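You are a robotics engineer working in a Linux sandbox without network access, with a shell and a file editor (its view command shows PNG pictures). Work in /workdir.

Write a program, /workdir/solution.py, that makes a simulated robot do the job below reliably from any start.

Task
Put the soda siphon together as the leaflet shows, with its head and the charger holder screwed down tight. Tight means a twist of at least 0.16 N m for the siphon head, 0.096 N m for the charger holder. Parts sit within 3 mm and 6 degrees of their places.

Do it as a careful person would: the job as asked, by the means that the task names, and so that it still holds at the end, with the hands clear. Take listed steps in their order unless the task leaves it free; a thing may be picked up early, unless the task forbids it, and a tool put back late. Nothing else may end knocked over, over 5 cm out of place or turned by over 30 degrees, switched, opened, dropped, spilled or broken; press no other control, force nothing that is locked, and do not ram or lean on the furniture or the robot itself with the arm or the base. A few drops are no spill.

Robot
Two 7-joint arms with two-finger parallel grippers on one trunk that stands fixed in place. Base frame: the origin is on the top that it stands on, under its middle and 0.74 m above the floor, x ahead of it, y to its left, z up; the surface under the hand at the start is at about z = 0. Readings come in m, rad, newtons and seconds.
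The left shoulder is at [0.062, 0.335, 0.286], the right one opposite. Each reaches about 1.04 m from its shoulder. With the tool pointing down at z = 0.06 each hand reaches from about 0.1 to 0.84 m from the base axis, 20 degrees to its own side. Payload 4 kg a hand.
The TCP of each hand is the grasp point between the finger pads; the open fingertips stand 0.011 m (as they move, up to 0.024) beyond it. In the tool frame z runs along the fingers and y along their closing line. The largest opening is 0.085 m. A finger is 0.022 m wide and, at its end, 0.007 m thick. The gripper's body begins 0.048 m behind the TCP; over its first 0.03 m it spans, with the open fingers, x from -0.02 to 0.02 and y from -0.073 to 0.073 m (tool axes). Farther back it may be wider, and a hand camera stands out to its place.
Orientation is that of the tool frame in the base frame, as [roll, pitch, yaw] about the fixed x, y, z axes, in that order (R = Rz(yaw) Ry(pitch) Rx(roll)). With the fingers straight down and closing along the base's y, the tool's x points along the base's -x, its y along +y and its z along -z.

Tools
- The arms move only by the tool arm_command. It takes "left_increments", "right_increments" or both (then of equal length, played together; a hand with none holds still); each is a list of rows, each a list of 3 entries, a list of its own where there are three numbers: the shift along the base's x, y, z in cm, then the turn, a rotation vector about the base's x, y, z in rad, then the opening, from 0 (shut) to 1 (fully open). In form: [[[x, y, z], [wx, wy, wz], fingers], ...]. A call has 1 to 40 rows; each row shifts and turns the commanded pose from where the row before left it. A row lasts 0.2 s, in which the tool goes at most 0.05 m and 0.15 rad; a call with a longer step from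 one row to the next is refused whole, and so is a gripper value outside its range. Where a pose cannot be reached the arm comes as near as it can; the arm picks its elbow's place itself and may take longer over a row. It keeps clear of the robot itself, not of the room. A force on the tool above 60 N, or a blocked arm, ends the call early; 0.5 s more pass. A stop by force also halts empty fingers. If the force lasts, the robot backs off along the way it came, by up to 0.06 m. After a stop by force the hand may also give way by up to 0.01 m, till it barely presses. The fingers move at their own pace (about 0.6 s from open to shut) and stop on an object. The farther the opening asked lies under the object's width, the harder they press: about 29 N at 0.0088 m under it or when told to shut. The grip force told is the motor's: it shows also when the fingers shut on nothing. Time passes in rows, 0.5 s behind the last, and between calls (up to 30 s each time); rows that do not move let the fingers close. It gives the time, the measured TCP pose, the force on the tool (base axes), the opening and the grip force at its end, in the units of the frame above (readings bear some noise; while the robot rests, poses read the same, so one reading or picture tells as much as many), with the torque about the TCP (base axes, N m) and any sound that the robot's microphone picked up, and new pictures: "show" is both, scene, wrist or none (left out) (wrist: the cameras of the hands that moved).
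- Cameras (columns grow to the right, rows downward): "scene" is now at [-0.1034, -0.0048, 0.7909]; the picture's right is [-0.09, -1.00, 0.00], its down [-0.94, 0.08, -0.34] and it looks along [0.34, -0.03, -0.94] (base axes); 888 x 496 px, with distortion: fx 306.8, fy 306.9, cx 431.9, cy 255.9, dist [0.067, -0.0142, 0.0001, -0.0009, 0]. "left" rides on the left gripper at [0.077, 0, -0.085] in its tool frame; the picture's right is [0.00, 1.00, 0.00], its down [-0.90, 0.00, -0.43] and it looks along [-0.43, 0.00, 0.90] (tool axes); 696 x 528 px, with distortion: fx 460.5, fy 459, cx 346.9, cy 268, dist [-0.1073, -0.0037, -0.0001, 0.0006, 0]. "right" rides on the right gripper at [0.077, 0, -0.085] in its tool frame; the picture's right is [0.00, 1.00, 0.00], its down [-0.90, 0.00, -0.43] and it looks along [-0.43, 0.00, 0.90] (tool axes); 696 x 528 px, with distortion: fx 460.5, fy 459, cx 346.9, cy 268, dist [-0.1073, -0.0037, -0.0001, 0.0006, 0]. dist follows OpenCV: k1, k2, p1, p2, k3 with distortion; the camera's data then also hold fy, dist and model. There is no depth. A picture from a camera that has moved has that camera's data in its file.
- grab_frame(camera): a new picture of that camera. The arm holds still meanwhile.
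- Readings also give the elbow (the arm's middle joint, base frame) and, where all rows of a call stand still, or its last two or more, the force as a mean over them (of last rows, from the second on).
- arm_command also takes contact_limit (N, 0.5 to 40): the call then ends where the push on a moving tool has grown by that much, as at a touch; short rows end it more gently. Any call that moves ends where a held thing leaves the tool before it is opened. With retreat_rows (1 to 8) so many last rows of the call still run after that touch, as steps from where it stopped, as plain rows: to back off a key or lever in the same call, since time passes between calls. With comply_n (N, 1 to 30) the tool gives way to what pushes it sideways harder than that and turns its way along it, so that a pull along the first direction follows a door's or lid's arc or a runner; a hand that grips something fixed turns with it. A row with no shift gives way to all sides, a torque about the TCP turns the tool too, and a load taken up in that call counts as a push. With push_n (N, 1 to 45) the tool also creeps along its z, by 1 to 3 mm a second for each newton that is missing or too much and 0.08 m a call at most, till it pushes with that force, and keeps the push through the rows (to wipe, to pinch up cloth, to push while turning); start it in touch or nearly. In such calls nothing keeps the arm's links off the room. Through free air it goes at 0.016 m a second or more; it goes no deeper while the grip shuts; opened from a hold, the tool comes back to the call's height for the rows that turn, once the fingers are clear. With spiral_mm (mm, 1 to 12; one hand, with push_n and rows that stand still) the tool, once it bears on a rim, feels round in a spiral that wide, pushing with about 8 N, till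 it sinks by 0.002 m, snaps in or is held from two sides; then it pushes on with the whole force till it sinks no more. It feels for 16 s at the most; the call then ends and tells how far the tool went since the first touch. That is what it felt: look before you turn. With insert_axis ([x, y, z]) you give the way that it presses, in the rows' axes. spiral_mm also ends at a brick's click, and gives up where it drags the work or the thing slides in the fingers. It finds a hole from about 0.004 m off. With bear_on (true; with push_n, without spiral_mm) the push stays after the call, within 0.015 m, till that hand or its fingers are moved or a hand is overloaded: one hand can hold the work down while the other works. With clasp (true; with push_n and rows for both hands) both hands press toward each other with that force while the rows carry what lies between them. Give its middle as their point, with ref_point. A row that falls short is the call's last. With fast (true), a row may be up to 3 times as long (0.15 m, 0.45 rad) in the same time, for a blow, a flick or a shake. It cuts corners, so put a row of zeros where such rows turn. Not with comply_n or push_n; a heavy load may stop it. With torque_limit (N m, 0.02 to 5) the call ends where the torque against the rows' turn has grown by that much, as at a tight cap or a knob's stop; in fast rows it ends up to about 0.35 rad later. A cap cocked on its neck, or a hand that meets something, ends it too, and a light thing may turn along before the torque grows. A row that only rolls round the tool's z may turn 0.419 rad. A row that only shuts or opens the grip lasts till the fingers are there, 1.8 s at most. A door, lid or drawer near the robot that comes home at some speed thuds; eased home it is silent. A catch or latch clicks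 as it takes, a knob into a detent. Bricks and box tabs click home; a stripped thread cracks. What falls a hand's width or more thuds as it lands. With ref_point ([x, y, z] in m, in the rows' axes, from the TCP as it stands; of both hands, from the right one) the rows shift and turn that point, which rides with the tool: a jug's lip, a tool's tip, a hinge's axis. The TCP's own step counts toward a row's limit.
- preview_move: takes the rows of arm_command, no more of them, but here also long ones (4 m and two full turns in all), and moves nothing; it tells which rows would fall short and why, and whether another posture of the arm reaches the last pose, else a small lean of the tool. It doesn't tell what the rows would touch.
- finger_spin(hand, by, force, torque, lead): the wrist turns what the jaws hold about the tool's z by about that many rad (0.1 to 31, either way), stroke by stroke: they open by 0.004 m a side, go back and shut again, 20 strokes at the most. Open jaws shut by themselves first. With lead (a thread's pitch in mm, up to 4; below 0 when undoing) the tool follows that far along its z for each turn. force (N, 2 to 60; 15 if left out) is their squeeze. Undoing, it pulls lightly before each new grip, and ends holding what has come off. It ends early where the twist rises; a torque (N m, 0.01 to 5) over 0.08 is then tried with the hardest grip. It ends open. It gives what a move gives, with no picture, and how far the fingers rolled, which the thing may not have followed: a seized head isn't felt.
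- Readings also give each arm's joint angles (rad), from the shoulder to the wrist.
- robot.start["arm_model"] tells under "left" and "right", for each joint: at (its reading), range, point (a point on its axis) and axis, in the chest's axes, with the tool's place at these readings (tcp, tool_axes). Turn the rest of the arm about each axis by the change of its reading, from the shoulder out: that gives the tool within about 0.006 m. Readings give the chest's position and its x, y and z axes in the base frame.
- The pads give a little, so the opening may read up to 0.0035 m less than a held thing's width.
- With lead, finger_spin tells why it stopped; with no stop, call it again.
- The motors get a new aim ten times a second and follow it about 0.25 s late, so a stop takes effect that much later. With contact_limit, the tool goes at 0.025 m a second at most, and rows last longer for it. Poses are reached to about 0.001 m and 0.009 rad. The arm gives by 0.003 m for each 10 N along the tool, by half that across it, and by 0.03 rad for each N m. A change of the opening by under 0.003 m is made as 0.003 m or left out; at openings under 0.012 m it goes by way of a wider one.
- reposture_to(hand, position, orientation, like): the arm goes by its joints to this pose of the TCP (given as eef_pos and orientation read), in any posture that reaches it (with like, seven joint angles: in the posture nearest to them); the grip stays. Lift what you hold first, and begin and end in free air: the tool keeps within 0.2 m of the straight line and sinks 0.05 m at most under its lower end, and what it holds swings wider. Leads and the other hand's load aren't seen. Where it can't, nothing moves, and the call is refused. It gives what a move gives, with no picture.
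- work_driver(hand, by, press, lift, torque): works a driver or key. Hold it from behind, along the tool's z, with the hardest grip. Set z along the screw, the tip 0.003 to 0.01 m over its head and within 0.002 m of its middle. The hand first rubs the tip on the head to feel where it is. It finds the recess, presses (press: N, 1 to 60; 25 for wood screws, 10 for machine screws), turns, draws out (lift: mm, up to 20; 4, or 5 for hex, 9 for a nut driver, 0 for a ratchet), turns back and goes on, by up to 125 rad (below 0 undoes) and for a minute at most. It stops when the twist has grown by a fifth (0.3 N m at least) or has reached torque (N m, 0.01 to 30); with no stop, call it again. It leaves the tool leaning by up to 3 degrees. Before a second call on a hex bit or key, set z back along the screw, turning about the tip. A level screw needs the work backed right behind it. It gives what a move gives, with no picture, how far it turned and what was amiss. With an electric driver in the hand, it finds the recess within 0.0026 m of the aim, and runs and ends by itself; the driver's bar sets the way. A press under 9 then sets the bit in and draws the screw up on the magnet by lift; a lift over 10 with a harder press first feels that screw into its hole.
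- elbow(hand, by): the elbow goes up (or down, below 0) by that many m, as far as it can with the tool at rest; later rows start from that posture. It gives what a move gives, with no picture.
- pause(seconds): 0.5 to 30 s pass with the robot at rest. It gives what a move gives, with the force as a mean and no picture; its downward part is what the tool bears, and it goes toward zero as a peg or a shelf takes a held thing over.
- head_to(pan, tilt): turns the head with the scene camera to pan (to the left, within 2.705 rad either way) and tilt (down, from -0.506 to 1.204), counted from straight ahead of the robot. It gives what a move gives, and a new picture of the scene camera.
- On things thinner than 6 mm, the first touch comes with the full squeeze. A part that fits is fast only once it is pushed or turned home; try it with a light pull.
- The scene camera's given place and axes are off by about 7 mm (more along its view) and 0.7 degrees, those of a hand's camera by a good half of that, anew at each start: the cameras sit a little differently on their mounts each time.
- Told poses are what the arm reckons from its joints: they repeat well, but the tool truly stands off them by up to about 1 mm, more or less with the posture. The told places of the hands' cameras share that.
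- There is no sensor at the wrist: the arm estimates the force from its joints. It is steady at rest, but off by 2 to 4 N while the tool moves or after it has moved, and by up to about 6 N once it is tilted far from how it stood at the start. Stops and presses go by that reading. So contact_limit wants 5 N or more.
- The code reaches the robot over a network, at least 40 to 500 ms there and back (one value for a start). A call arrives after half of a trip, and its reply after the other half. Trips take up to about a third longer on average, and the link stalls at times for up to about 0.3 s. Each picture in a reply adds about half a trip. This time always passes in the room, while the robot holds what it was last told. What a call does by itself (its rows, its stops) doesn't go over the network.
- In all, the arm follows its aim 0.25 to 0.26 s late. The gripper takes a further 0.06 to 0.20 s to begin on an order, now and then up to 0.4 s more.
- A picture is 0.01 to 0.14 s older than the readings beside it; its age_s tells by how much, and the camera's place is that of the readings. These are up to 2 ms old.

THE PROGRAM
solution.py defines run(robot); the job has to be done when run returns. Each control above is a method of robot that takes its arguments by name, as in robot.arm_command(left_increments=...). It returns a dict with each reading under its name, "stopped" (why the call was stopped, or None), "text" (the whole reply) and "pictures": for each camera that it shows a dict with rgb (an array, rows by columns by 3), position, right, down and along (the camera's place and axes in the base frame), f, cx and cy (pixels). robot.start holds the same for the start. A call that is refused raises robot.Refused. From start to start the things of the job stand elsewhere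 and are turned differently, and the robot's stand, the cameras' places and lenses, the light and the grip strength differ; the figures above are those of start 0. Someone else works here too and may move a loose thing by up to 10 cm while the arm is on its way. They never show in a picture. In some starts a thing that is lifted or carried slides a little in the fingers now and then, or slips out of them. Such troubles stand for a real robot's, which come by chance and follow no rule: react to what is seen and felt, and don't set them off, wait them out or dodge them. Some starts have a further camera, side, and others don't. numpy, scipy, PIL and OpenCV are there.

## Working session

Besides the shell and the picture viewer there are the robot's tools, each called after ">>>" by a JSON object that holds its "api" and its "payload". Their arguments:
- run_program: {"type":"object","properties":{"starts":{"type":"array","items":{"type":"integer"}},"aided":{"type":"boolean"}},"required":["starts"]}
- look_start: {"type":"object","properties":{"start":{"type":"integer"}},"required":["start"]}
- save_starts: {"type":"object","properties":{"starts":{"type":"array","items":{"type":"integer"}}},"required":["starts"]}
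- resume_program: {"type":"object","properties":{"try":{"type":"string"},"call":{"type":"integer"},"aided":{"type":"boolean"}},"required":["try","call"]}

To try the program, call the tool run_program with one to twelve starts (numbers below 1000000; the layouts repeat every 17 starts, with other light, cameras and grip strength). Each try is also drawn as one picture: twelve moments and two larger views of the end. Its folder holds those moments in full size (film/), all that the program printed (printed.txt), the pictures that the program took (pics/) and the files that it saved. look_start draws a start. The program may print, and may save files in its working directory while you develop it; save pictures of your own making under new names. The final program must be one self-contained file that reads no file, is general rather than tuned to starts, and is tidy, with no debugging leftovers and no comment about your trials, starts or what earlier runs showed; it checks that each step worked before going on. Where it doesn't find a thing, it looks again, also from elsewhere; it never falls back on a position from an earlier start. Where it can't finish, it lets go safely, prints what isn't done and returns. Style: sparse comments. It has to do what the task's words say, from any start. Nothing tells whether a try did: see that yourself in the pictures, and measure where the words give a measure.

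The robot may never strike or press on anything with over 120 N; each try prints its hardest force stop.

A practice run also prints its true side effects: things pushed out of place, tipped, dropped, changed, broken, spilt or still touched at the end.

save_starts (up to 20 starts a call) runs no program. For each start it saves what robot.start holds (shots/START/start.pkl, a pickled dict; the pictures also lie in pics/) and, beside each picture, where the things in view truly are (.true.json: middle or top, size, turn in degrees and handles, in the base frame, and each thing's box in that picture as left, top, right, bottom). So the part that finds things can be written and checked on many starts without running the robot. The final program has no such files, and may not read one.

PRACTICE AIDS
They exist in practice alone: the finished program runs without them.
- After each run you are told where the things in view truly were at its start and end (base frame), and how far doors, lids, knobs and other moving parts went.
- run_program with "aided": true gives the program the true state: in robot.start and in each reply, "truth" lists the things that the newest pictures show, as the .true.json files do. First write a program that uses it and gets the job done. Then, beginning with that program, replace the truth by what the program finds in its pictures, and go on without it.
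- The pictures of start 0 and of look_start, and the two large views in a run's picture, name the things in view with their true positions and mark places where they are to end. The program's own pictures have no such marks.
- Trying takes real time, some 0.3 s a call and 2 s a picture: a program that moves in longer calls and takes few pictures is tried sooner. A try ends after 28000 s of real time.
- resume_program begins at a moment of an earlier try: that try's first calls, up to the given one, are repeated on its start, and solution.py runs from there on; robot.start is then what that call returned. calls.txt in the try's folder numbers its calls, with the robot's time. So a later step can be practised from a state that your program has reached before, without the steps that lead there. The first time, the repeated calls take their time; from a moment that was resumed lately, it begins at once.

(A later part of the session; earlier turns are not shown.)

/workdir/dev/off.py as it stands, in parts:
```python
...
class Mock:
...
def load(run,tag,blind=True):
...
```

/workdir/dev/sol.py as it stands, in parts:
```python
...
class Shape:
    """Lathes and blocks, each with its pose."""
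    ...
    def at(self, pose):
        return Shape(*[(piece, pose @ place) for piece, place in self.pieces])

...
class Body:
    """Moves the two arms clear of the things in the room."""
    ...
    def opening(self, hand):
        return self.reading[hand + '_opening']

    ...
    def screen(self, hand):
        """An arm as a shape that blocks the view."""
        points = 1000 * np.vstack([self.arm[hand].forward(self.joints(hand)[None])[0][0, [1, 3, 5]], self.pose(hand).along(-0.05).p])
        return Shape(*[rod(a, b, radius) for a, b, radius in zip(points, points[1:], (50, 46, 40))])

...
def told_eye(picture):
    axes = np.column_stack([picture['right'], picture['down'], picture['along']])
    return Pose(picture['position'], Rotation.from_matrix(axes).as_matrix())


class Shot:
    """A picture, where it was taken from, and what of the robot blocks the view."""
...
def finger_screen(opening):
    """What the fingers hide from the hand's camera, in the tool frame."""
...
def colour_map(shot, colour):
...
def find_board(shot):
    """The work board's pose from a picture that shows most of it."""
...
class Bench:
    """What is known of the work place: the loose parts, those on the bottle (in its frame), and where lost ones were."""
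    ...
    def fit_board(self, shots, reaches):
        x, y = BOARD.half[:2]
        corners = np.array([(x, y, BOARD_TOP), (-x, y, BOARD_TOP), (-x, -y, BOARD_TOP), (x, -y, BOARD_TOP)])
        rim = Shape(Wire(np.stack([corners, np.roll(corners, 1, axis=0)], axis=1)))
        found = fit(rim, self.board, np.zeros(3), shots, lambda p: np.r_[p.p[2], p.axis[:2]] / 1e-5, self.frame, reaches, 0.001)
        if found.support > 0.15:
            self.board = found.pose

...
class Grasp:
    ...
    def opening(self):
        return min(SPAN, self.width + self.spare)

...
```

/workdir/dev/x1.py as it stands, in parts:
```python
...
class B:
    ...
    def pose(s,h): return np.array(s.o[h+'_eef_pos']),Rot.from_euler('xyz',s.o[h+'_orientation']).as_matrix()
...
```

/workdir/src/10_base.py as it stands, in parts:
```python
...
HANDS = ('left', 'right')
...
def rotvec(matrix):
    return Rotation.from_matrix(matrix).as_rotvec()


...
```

>>> {"api": "run_program", "payload": {"starts": [129,130,131,132,133,134,135,136,137,138,139,140]}}

```text
start 129: the program ran to its end; ended at 869 s after 395 calls; force stops 0; side effects: none; picture: runs/028_start129/film.png
truly, at the start (base frame, m): siphon bottle middle [0.305, 0.067, 0.09], turned 149.0 degrees; neck collar middle [0.223, 0.251, 0.015], turned -27.0 degrees; level sleeve middle [0.302, 0.343, 0.034], turned 28.0 degrees; riser tube middle [0.337, 0.232, 0.091], turned -90.0 degrees; rubber seal middle [0.168, 0.076, 0.005], turned -65.0 degrees; soda charger middle [0.321, -0.364, 0.042], turned 127.0 degrees; siphon head middle [0.164, -0.165, 0.025], turned -155.0 degrees; charger holder middle [0.161, -0.077, 0.018], turned -14.0 degrees; green work board middle [0.357, -0.028, 0.035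], turned -90.0 degrees
truly, at the end (base frame, m): siphon bottle middle [0.305, 0.065, 0.09], turned 148.0 degrees; neck collar middle [0.305, 0.066, 0.145], turned -44.0 degrees; siphon head middle [0.301, 0.065, 0.194], turned 180.0 degrees; charger holder middle [0.305, 0.065, 0.248], turned -105.0 degrees
ean 0.0 spare 0.02 cost 0.4 t 679.1
    inspect holder [  0.7  -0.3 218. ] tilt 0.1 spin -0 sup 0.73
   spin 1 None 6.283 3 tcp [0.305 0.065 0.282] None t 711.6
    inspect holder [ -1.9   0.9 216.1] tilt 0.4 spin 0 sup 0.76
   spin 1 None 6.283 3 tcp [0.305 0.065 0.28 ] None t 746.5
    inspect holder [ -0.1   0.1 214.1] tilt 0.4 spin 0 sup 0.76
   spin 1 None 6.283 3 tcp [0.304 0.066 0.278] None t 780.1
    inspect holder [ -0.4   0.  212.2] tilt 0.5 spin 0 sup 0.75
   spin 1 the twist at the wrist rose to the torque asked for 5.637 4 tcp [0.305 0.065 0.277] None t 823.3
    inspect holder [  1.   -1.4 209.8] tilt 0.2 spin -0 sup 0.71
   spin 1 the twist at the wrist rose to the torque asked for 0.035 2 tcp [0.306 0.065 0.277] None t 836.2
    inspect holder [ -0.4  -0.1 209.9] tilt 0.1 spin -0 sup 0.73
    inspect holder [  0.1   0.2 208.2] tilt 0.1 spin -0 sup 0.75
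    presence holder 0.98
DUMP holder 864.0 calls 393
The siphon is put together, with head and charger holder tight.

start 130: the program ran to its end; ended at 1125 s after 464 calls; force stops 0; side effects: none; picture: runs/028_start130/film.png
truly, at the start (base frame, m): siphon bottle middle [0.113, -0.061, 0.081], turned 34.0 degrees; neck collar middle [0.174, 0.265, 0.01], turned -96.0 degrees; level sleeve middle [0.294, 0.424, 0.034], turned -75.0 degrees; riser tube middle [0.337, 0.332, 0.091], turned -90.0 degrees; rubber seal middle [0.229, 0.052, 0.014], turned -29.0 degrees; soda charger middle [0.317, 0.021, 0.042], turned 82.0 degrees; siphon head middle [0.248, -0.329, 0.033], turned -112.0 degrees; charger holder middle [0.14, -0.142, 0.018], turned -49.0 degrees; siphon leaflet middle [0.627, -0.318, 0.133], turned -90.0 degrees; green work board middle [0.357, 0.072, 0.035], turned -90.0 degrees
truly, at the end (base frame, m): siphon bottle middle [0.405, -0.07, 0.09], turned 27.0 degrees; neck collar middle [0.405, -0.07, 0.145], turned 122.0 degrees; siphon head middle [0.408, -0.068, 0.194], turned 37.0 degrees; charger holder middle [0.405, -0.07, 0.248], turned -30.0 degrees
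None t 959.1
    inspect holder [ -0.2   0.3 216.5] tilt 0.2 spin -0 sup 0.72
   spin 1 None 6.283 4 tcp [ 0.405 -0.07   0.28 ] None t 993.4
    inspect holder [  0.1  -0.2 214.4] tilt 0.1 spin -0 sup 0.71
   spin 1 None 6.283 4 tcp [ 0.405 -0.071  0.279] None t 1029.0
    inspect holder [ -0.   -0.3 212.6] tilt 0.2 spin -0 sup 0.70
   spin 1 None 6.283 4 tcp [ 0.406 -0.071  0.277] None t 1064.7
    inspect holder [  0.1   0.3 210.7] tilt 0.2 spin -0 sup 0.70
   spin 1 the twist at the wrist rose to the torque asked for 0.035 2 tcp [ 0.406 -0.071  0.277] None t 1078.1
    inspect holder [ -0.   -0.5 210.7] tilt 0.1 spin -0 sup 0.72
   spin 1 the twist at the wrist rose to the torque asked for 0.035 2 tcp [ 0.405 -0.07   0.277] None t 1091.4
    inspect holder [ -0.5   0.3 210.2] tilt 0.1 spin -0 sup 0.69
    inspect holder [ -0.   -0.6 208.4] tilt 0.2 spin -0 sup 0.71
    presence holder 0.92
DUMP holder 1119.2 calls 459
The siphon is put together, with head and charger holder tight.

start 131: the program ran to its end; ended at 925 s after 445 calls; force stops 0; side effects: none; picture: runs/028_start131/film.png
truly, at the start (base frame, m): siphon bottle middle [0.07, -0.196, 0.081], turned 47.0 degrees; neck collar middle [0.099, 0.205, 0.006], turned -176.0 degrees; level sleeve middle [0.229, 0.261, 0.034], turned 103.0 degrees; riser tube middle [0.287, 0.282, 0.091], turned -90.0 degrees; rubber seal middle [0.219, 0.381, 0.014], turned 5.0 degrees; soda charger middle [0.348, -0.294, 0.042], turned -118.0 degrees; siphon head middle [0.171, 0.046, 0.034], turned -38.0 degrees; charger holder middle [0.257, -0.343, 0.027], turned -60.0 degrees; green work board middle [0.307, 0.022, 0.035], turned -90.0 degrees
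truly, at the end (base frame, m): siphon bottle middle [0.326, -0.071, 0.09], turned 50.0 degrees; neck collar middle [0.326, -0.071, 0.145], turned -168.0 degrees; siphon head middle [0.327, -0.068, 0.194], turned 67.0 degrees; charger holder middle [0.326, -0.071, 0.248], turned -59.0 degrees
072  0.281] None t 771.4
    inspect holder [  0.2   0.6 215.9] tilt 0.1 spin 0 sup 0.62
   spin 1 None 6.283 4 tcp [ 0.325 -0.072  0.28 ] None t 805.3
    inspect holder [ -0.    0.3 213.8] tilt 0.1 spin 0 sup 0.62
   spin 1 None 6.283 4 tcp [ 0.327 -0.071  0.278] None t 839.1
    inspect holder [  0.4   0.6 211.8] tilt 0.1 spin 0 sup 0.61
   spin 1 None 6.283 4 tcp [ 0.325 -0.071  0.277] None t 874.1
    inspect holder [  0.1   0.2 209.6] tilt 0.1 spin 0 sup 0.59
   spin 1 the twist at the wrist rose to the torque asked for 0.035 2 tcp [ 0.325 -0.071  0.277] None t 886.9
    inspect holder [ -0.3  -0.3 209.6] tilt 0.0 spin 0 sup 0.60
   spin 1 the twist at the wrist rose to the torque asked for 0.035 2 tcp [ 0.325 -0.071  0.277] None t 899.5
    inspect holder [ -0.   -0.2 209.6] tilt 0.1 spin 0 sup 0.60
    inspect holder [ -0.1  -0.2 208.4] tilt 0.8 spin 0 sup 0.69
    presence holder 0.92
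DUMP holder 919.8 calls 442
The siphon is put together, with head and charger holder tight.

start 132: the program ran to its end; ended at 302 s after 214 calls; force stops 0; side effects: none; picture: runs/028_start132/film.png
truly, at the start (base frame, m): siphon bottle middle [0.101, -0.23, 0.085], turned -87.0 degrees; neck collar middle [0.199, 0.228, 0.015], turned -56.0 degrees; level sleeve middle [0.189, 0.306, 0.034], turned 110.0 degrees; riser tube middle [0.277, 0.203, 0.091], turned -89.0 degrees; rubber seal middle [0.252, -0.003, 0.014], turned -11.0 degrees; soda charger middle [0.293, -0.348, 0.042], turned 29.0 degrees; siphon head middle [0.114, -0.003, 0.025], turned -162.0 degrees; charger holder middle [0.222, -0.426, 0.027], turned -9.0 degrees; siphon leaflet middle [0.577, -0.441, 0.133], turned -90.0 degrees; green work board middle [0.301, -0.057, 0.035], turned -89.0 degrees
truly, at the end (base frame, m): siphon bottle middle [0.321, -0.148, 0.09], turned -64.0 degrees; neck collar middle [0.321, -0.148, 0.145], turned -147.0 degrees; level sleeve middle [0.322, -0.149, 0.154], turned 175.0 degrees; riser tube middle [0.391, -0.167, 0.016], turned -146.0 degrees; rubber seal middle [0.252, -0.003, 0.014], turned -11.0 degrees; soda charger middle [0.293, -0.348, 0.042], turned 29.0 degrees; siphon head middle [0.114, -0.003, 0.025], turned -162.0 degrees; charger holder middle [0.222, -0.426, 0.027], turned -9.0 degrees
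, -0.167, 0.019], -0.01)]
SETBACK Setback the tube is out of reach t 278.1 calls 190 ['pick']
   spot [('tube', [0.392, -0.167, 0.019], -0.02)]
SETBACK Setback the tube is out of reach t 280.7 calls 193 ['pick']
   spot [('tube', [0.392, -0.167, 0.018], -0.01)]
SETBACK Setback the tube is out of reach t 283.3 calls 196 ['pick']
   spot [('tube', [0.392, -0.167, 0.019], -0.01)]
SETBACK Setback the tube is out of reach t 285.8 calls 199 ['pick']
   spot [('tube', [0.392, -0.167, 0.019], -0.01)]
SETBACK Setback the tube is out of reach t 288.4 calls 202 ['pick']
   spot [('tube', [0.392, -0.167, 0.019], -0.01)]
SETBACK Setback the tube is out of reach t 291.0 calls 205 ['pick']
   spot [('tube', [0.392, -0.167, 0.02], -0.02)]
SETBACK Setback the tube is out of reach t 293.6 calls 208 ['pick']
   spot [('tube', [0.392, -0.167, 0.019], -0.02)]
SETBACK Setback the tube is out of reach t 296.2 calls 211 ['pick']
Stopped: the tube is out of reach.
Not done: tube, seal, head, charger, holder.

start 133: the program ran to its end; ended at 1011 s after 463 calls; force stops 0; side effects: none; picture: runs/028_start133/film.png
truly, at the start (base frame, m): siphon bottle middle [0.16, -0.046, 0.085], turned -87.0 degrees; neck collar middle [0.259, -0.114, 0.015], turned 67.0 degrees; level sleeve middle [0.161, -0.126, 0.025], turned 152.0 degrees; riser tube middle [0.337, 0.132, 0.091], turned -90.0 degrees; rubber seal middle [0.217, 0.265, 0.014], turned -121.0 degrees; soda charger middle [0.325, -0.27, 0.042], turned -23.0 degrees; siphon head middle [0.167, -0.275, 0.025], turned -124.0 degrees; charger holder middle [0.312, -0.322, 0.027], turned -7.0 degrees; green work board middle [0.357, -0.128, 0.035], turned -90.0 degrees; siphon leaflet middle [0.634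, -0.504, 0.133], turned -89.0 degrees
truly, at the end (base frame, m): siphon bottle middle [0.31, 0.014, 0.09], turned -95.0 degrees; neck collar middle [0.31, 0.014, 0.145], turned 79.0 degrees; rubber seal middle [0.31, 0.014, 0.184], turned -23.0 degrees; siphon head middle [0.312, 0.012, 0.194], turned -45.0 degrees; charger holder middle [0.31, 0.014, 0.248], turned -123.0 degrees
cp [0.31  0.015 0.282] None t 856.7
    inspect holder [  0.1   0.2 216.2] tilt 0.1 spin 0 sup 0.74
   spin 1 None 6.283 4 tcp [0.31  0.014 0.28 ] None t 890.9
    inspect holder [  0.   -0.1 214.3] tilt 0.1 spin 0 sup 0.75
   spin 1 None 6.283 4 tcp [0.31  0.015 0.278] None t 924.9
    inspect holder [  0.2  -0.1 212.2] tilt 0.1 spin 0 sup 0.74
   spin 1 None 6.283 4 tcp [0.31  0.014 0.277] None t 959.1
    inspect holder [  0.1  -0.  210. ] tilt 0.1 spin 0 sup 0.75
   spin 1 the twist at the wrist rose to the torque asked for 0.035 2 tcp [0.31  0.014 0.277] None t 972.0
    inspect holder [ -0.2  -0.4 210.2] tilt 0.0 spin -0 sup 0.74
   spin 1 the twist at the wrist rose to the torque asked for 0.035 2 tcp [0.31  0.014 0.277] None t 984.9
    inspect holder [ -0.6  -0.2 210.3] tilt 0.0 spin -0 sup 0.74
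    inspect holder [  0.1  -0.1 208.8] tilt 0.3 spin -0 sup 0.77
    presence holder 0.99
DUMP holder 1006.1 calls 461
The siphon is put together, with head and charger holder tight.

start 134: the program ran to its end; ended at 864 s after 448 calls; force stops 0; side effects: none; picture: runs/028_start134/film.png
truly, at the start (base frame, m): siphon bottle middle [0.246, -0.112, 0.09], turned -57.0 degrees; neck collar middle [0.228, 0.028, 0.015], turned -49.0 degrees; level sleeve middle [0.187, 0.123, 0.034], turned -54.0 degrees; riser tube middle [0.287, 0.182, 0.091], turned -90.0 degrees; rubber seal middle [0.204, 0.272, 0.014], turned -132.0 degrees; soda charger middle [0.336, -0.347, 0.042], turned 104.0 degrees; siphon head middle [0.103, -0.104, 0.025], turned -103.0 degrees; charger holder middle [0.212, -0.221, 0.027], turned 145.0 degrees; green work board middle [0.307, -0.078, 0.035], turned -90.0 degrees; siphon leaflet middle [0.577, -0.468, 0.133], turned -90.0 degrees
truly, at the end (base frame, m): siphon bottle middle [0.246, -0.114, 0.09], turned -58.0 degrees; neck collar middle [0.246, -0.115, 0.145], turned -52.0 degrees; siphon head middle [0.248, -0.111, 0.194], turned 59.0 degrees; charger holder middle [0.246, -0.114, 0.248], turned -111.0 degrees
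0.02 cost 1.0 t 686.6
    inspect holder [  0.9  -0.1 217.7] tilt 0.1 spin -0 sup 0.73
   spin 1 None 6.283 3 tcp [ 0.247 -0.113  0.281] None t 718.1
    inspect holder [ -4.6   0.1 215.4] tilt 0.4 spin 0 sup 0.78
   spin 1 None 6.283 3 tcp [ 0.246 -0.113  0.279] None t 751.2
    inspect holder [  0.   -0.  213.5] tilt 0.3 spin 0 sup 0.78
   spin 1 None 6.283 3 tcp [ 0.247 -0.113  0.277] None t 784.6
    inspect holder [  0.2  -0.6 211.6] tilt 0.3 spin 0 sup 0.76
   spin 1 the twist at the wrist rose to the torque asked for 5.69 4 tcp [ 0.248 -0.112  0.276] None t 825.7
    inspect holder [  1.1  -2.4 209.8] tilt 0.4 spin -0 sup 0.71
   spin 1 the twist at the wrist rose to the torque asked for 0.035 2 tcp [ 0.248 -0.112  0.277] None t 838.0
    inspect holder [ -0.1   0.1 209.7] tilt 0.4 spin -0 sup 0.73
    inspect holder [ -0.6   0.2 208.3] tilt 0.7 spin -0 sup 0.69
    presence holder 0.90
DUMP holder 860.6 calls 447
The siphon is put together, with head and charger holder tight.

start 135: the program ran to its end; ended at 1027 s after 531 calls; force stops 0; side effects: none; picture: runs/028_start135/film.png
truly, at the start (base frame, m): siphon bottle middle [0.224, 0.182, 0.09], turned -21.0 degrees; neck collar middle [0.232, 0.386, 0.015], turned -159.0 degrees; level sleeve middle [0.105, 0.092, 0.025], turned 70.0 degrees; riser tube middle [0.287, 0.282, 0.091], turned -90.0 degrees; rubber seal middle [0.221, 0.304, 0.014], turned -22.0 degrees; soda charger middle [0.296, -0.28, 0.042], turned 144.0 degrees; siphon head middle [0.183, -0.176, 0.034], turned 10.0 degrees; charger holder middle [0.145, -0.047, 0.026], turned 96.0 degrees; green work board middle [0.307, 0.022, 0.035], turned -90.0 degrees
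truly, at the end (base frame, m): siphon bottle middle [0.418, -0.048, 0.09], turned -21.0 degrees; neck collar middle [0.232, 0.386, 0.015], turned -159.0 degrees; level sleeve middle [0.105, 0.092, 0.025], turned 70.0 degrees; riser tube middle [0.287, 0.282, 0.091], turned -90.0 degrees; rubber seal middle [0.221, 0.304, 0.014], turned -22.0 degrees; soda charger middle [0.296, -0.28, 0.042], turned 144.0 degrees; siphon head middle [0.183, -0.176, 0.034], turned 10.0 degrees; charger holder middle [0.145, -0.047, 0.026], turned 96.0 degrees
lar?']
   spot ['collar?']
   spot ['collar?']
   spot ['collar?']
   spot ['collar?']
   spot ['collar?']
   spot ['collar?']
   spot ['collar?']
   spot ['collar?']
   spot ['collar?']
   spot ['collar?']
   spot ['collar?']
   spot ['collar?']
   spot ['collar?']
   spot ['collar?']
   spot ['collar?']
   spot ['collar?']
   spot ['collar?']
   spot ['collar?']
   spot ['collar?']
   spot ['collar?']
   spot ['collar?']
   spot ['collar?']
   spot ['collar?']
   spot ['collar?']
   spot ['collar?']
   spot ['collar?']
   spot ['collar?']
   spot ['collar?']
   spot ['collar?']
   spot ['collar?']
   spot ['collar?']
   spot ['collar?']
   spot ['collar?']
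   spot ['collar?']
   spot ['collar?']
   spot ['collar?']
   spot ['collar?']
   spot ['collar?']
   spot ['collar?']
   spot ['collar?']
   spot ['collar?']
SETBACK Lost the collar is not to be found t 1019.7 calls 529 ['find']
Stopped: the collar is not to be found.
Not done: collar, sleeve, tube, seal, head, charger, holder.

start 136: the program ran to its end; ended at 931 s after 427 calls; force stops 0; side effects: none; picture: runs/028_start136/film.png
truly, at the start (base frame, m): siphon bottle middle [0.237, 0.035, 0.09], turned -127.0 degrees; neck collar middle [0.207, 0.147, 0.015], turned -90.0 degrees; level sleeve middle [0.111, 0.183, 0.017], turned -74.0 degrees; riser tube middle [0.287, 0.282, 0.091], turned -90.0 degrees; rubber seal middle [0.062, 0.227, 0.005], turned -118.0 degrees; soda charger middle [0.265, -0.262, 0.042], turned -79.0 degrees; siphon head middle [0.19, -0.164, 0.034], turned 95.0 degrees; charger holder middle [0.094, 0.003, 0.018], turned 118.0 degrees; green work board middle [0.307, 0.022, 0.035], turned -90.0 degrees
truly, at the end (base frame, m): siphon bottle middle [0.241, 0.037, 0.09], turned -121.0 degrees; neck collar middle [0.241, 0.038, 0.145], turned -109.0 degrees; siphon head middle [0.238, 0.035, 0.194], turned -150.0 degrees; charger holder middle [0.241, 0.037, 0.248], turned -140.0 degrees
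n 0.0 spare 0.02 cost 0.5 t 738.1
    inspect holder [  0.4   0.5 217.6] tilt 0.0 spin -0 sup 0.74
   spin 1 None 6.283 4 tcp [0.24  0.036 0.281] None t 781.3
    inspect holder [  0.5   0.2 215.6] tilt 0.1 spin -0 sup 0.75
   spin 1 None 6.283 4 tcp [0.241 0.036 0.279] None t 815.4
    inspect holder [  0.    0.3 213.7] tilt 0.0 spin -0 sup 0.74
   spin 1 None 6.283 4 tcp [0.24  0.036 0.276] None t 849.3
    inspect holder [  0.4  -0.1 211.5] tilt 0.1 spin -0 sup 0.74
   spin 1 the twist at the wrist rose to the torque asked for 5.655 5 tcp [0.241 0.038 0.274] None t 891.7
    inspect holder [ -0.9   1.2 209.9] tilt 0.0 spin 0 sup 0.75
   spin 1 the twist at the wrist rose to the torque asked for 0.035 2 tcp [0.241 0.038 0.274] None t 904.5
    inspect holder [  0.2   0.  209.6] tilt 0.0 spin -0 sup 0.77
    inspect holder [ -0.1   0.1 208.3] tilt 0.3 spin -0 sup 0.81
    presence holder 1.04
DUMP holder 926.5 calls 423
The siphon is put together, with head and charger holder tight.

start 137: the program ran to its end; ended at 949 s after 400 calls; force stops 0; side effects: none; picture: runs/028_start137/film.png
truly, at the start (base frame, m): siphon bottle middle [0.235, 0.03, 0.09], turned -56.0 degrees; neck collar middle [0.134, 0.183, 0.012], turned -91.0 degrees; level sleeve middle [0.253, 0.236, 0.034], turned 102.0 degrees; riser tube middle [0.287, 0.182, 0.091], turned -90.0 degrees; rubber seal middle [0.142, 0.0, 0.012], turned -164.0 degrees; soda charger middle [0.287, -0.434, 0.042], turned 81.0 degrees; siphon head middle [0.18, -0.206, 0.034], turned -131.0 degrees; charger holder middle [0.236, -0.427, 0.027], turned -146.0 degrees; green work board middle [0.307, -0.078, 0.035], turned -90.0 degrees
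truly, at the end (base frame, m): siphon bottle middle [0.235, 0.033, 0.09], turned -61.0 degrees; neck collar middle [0.235, 0.033, 0.145], turned -104.0 degrees; siphon head middle [0.237, 0.03, 0.194], turned -70.0 degrees; charger holder middle [0.236, 0.033, 0.248], turned -51.0 degrees
ht lean 0.0 spare 0.02 cost 0.8 t 746.9
    inspect holder [  0.5   0.4 217.7] tilt 0.1 spin 0 sup 0.77
   spin 1 None 6.283 4 tcp [0.235 0.032 0.282] None t 791.1
    inspect holder [  0.1   0.3 216. ] tilt 0.1 spin 0 sup 0.76
   spin 1 None 6.283 4 tcp [0.235 0.032 0.281] None t 827.0
    inspect holder [  0.    0.1 213.9] tilt 0.1 spin 0 sup 0.76
   spin 1 None 6.283 4 tcp [0.234 0.032 0.28 ] None t 862.7
    inspect holder [  0.2   0.2 212. ] tilt 0.1 spin 0 sup 0.74
   spin 1 the twist at the wrist rose to the torque asked for 5.637 5 tcp [0.235 0.032 0.279] None t 906.5
    inspect holder [ -1.3   0.3 209.7] tilt 0.1 spin 0 sup 0.73
   spin 1 the twist at the wrist rose to the torque asked for 0.017 2 tcp [0.236 0.031 0.279] None t 919.5
    inspect holder [  0.4   0.3 209.8] tilt 0.1 spin 0 sup 0.74
    inspect holder [  0.2   0.3 208.7] tilt 0.8 spin 0 sup 0.74
    presence holder 0.98
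DUMP holder 943.7 calls 398
The siphon is put together, with head and charger holder tight.

start 138: the program ran to its end; ended at 3623 s after 1609 calls; force stops 0; side effects: none; picture: runs/028_start138/film.png
truly, at the start (base frame, m): siphon bottle middle [0.126, -0.187, 0.081], turned 178.0 degrees; neck collar middle [0.288, 0.066, 0.015], turned -130.0 degrees; level sleeve middle [0.303, 0.28, 0.034], turned 80.0 degrees; riser tube middle [0.337, 0.182, 0.091], turned -90.0 degrees; rubber seal middle [0.188, 0.141, 0.011], turned -150.0 degrees; soda charger middle [0.312, -0.388, 0.042], turned -143.0 degrees; siphon head middle [0.293, -0.297, 0.034], turned 23.0 degrees; charger holder middle [0.165, -0.087, 0.018], turned -108.0 degrees; siphon leaflet middle [0.633, -0.433, 0.133], turned -92.0 degrees; green work board middle [0.357, -0.078, 0.035], turned -90.0 degrees
truly, at the end (base frame, m): siphon bottle middle [0.374, -0.08, 0.09], turned 176.0 degrees; neck collar middle [0.375, -0.081, 0.145], turned 172.0 degrees; soda charger middle [0.375, -0.08, 0.238], turned -162.0 degrees; siphon head middle [0.372, -0.078, 0.194], turned 146.0 degrees; charger holder middle [0.551, -0.106, 0.018], turned -73.0 degrees
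 spot ['holder?']
   spot ['holder?']
   spot ['holder?']
   spot ['holder?']
   spot ['holder?']
   spot ['holder?']
   spot ['holder?']
   spot ['holder?']
   spot ['holder?']
   spot ['holder?']
   spot ['holder?']
   spot ['holder?']
   spot ['holder?']
   spot ['holder?']
   spot [('holder', [0.548, -0.099, 0.024], 0.03)]
SETBACK Setback the holder is out of reach t 3444.4 calls 1537 ['pick']
   spot ['holder?']
   spot ['holder?']
   spot ['holder?']
   spot ['holder?']
   spot ['holder?']
   spot ['holder?']
   spot ['holder?']
   spot ['holder?']
   spot ['holder?']
   spot ['holder?']
   spot ['holder?']
   spot ['holder?']
   spot ['holder?']
   spot ['holder?']
   spot ['holder?']
   spot ['holder?']
   spot ['holder?']
   spot ['holder?']
   spot ['holder?']
   spot ['holder?']
   spot ['holder?']
   spot [('holder', [0.548, -0.099, 0.024], 0.03)]
SETBACK Setback the holder is out of reach t 3618.0 calls 1607 ['pick']
Stopped: the holder is out of reach.
Not done: holder.

start 139: the program ran to its end; ended at 916 s after 440 calls; force stops 0; side effects: none; picture: runs/028_start139/film.png
truly, at the start (base frame, m): siphon bottle middle [0.249, 0.017, 0.09], turned 14.0 degrees; neck collar middle [0.091, 0.141, 0.006], turned 98.0 degrees; level sleeve middle [0.163, 0.244, 0.034], turned 100.0 degrees; riser tube middle [0.287, 0.282, 0.091], turned -90.0 degrees; rubber seal middle [0.213, 0.16, 0.014], turned 79.0 degrees; soda charger middle [0.267, -0.315, 0.042], turned -34.0 degrees; siphon head middle [0.12, -0.011, 0.025], turned 117.0 degrees; charger holder middle [0.218, -0.14, 0.027], turned 94.0 degrees; green work board middle [0.307, 0.022, 0.035], turned -90.0 degrees
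truly, at the end (base frame, m): siphon bottle middle [0.25, 0.016, 0.09], turned 11.0 degrees; neck collar middle [0.25, 0.017, 0.145], turned 80.0 degrees; siphon head middle [0.247, 0.015, 0.194], turned -160.0 degrees; charger holder middle [0.25, 0.016, 0.248], turned -63.0 degrees
ht lean 0.0 spare 0.02 cost 0.5 t 719.9
    inspect holder [  1.6   0.1 218.6] tilt 0.1 spin 0 sup 0.79
   spin 1 None 6.283 4 tcp [0.25  0.016 0.282] None t 762.9
    inspect holder [ -0.1   0.2 216.6] tilt 0.1 spin 0 sup 0.80
   spin 1 None 6.283 4 tcp [0.25  0.016 0.28 ] None t 796.9
    inspect holder [  0.4  -0.1 214.7] tilt 0.2 spin 0 sup 0.79
   spin 1 None 6.283 4 tcp [0.25  0.016 0.278] None t 832.0
    inspect holder [ -0.1  -0.1 212.8] tilt 0.2 spin 0 sup 0.79
   spin 1 the twist at the wrist rose to the torque asked for 5.655 5 tcp [0.25  0.016 0.277] None t 875.4
    inspect holder [ -0.8   1.1 210.5] tilt 0.1 spin 0 sup 0.79
   spin 1 the twist at the wrist rose to the torque asked for 0.035 2 tcp [0.25  0.017 0.277] None t 888.1
    inspect holder [ -0.3  -0.4 210.5] tilt 0.1 spin 0 sup 0.80
    inspect holder [  0.3  -0.2 208.6] tilt 0.3 spin 0 sup 0.79
    presence holder 1.02
DUMP holder 911.3 calls 437
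The siphon is put together, with head and charger holder tight.

start 140: the program ran to its end; ended at 934 s after 416 calls; force stops 0; side effects: none; picture: runs/028_start140/film.png
truly, at the start (base frame, m): siphon bottle middle [0.3, 0.028, 0.09], turned -146.0 degrees; neck collar middle [0.286, 0.155, 0.015], turned -88.0 degrees; level sleeve middle [0.073, 0.168, 0.025], turned 102.0 degrees; riser tube middle [0.337, 0.232, 0.091], turned -90.0 degrees; rubber seal middle [0.155, 0.095, 0.005], turned -130.0 degrees; soda charger middle [0.324, -0.148, 0.042], turned -65.0 degrees; siphon head middle [0.153, -0.083, 0.025], turned -108.0 degrees; charger holder middle [0.277, -0.289, 0.027], turned 113.0 degrees; green work board middle [0.357, -0.028, 0.035], turned -90.0 degrees
truly, at the end (base frame, m): siphon bottle middle [0.302, 0.025, 0.09], turned -152.0 degrees; neck collar middle [0.302, 0.025, 0.145], turned -51.0 degrees; siphon head middle [0.305, 0.023, 0.194], turned -29.0 degrees; charger holder middle [0.302, 0.025, 0.248], turned 29.0 degrees
 3 tcp [0.3   0.029 0.28 ] None t 766.6
    inspect holder [ -1.7  -1.4 217.5] tilt 0.3 spin 0 sup 0.70
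   spin 1 None 6.283 4 tcp [0.301 0.028 0.278] None t 801.3
    inspect holder [  0.   -0.5 215.4] tilt 0.4 spin 0 sup 0.68
   spin 1 None 6.283 4 tcp [0.301 0.027 0.275] None t 836.6
    inspect holder [  0.2  -0.9 213.6] tilt 0.4 spin 0 sup 0.68
   spin 1 None 6.283 4 tcp [0.301 0.027 0.273] None t 872.3
    inspect holder [  0.4  -0.9 211.5] tilt 0.3 spin 0 sup 0.69
   spin 1 the twist at the wrist rose to the torque asked for 0.035 2 tcp [0.302 0.026 0.273] None t 885.2
    inspect holder [ -0.1  -0.3 211.4] tilt 0.4 spin 0 sup 0.69
   spin 1 the twist at the wrist rose to the torque asked for 0.035 2 tcp [0.302 0.026 0.273] None t 898.2
    inspect holder [ -0.1  -0.1 211.4] tilt 0.3 spin 0 sup 0.68
    inspect holder [  0.3  -0.3 208.6] tilt 0.9 spin 0 sup 0.57
    presence holder 0.80
DUMP holder 928.3 calls 414
The siphon is put together, with head and charger holder tight.
```

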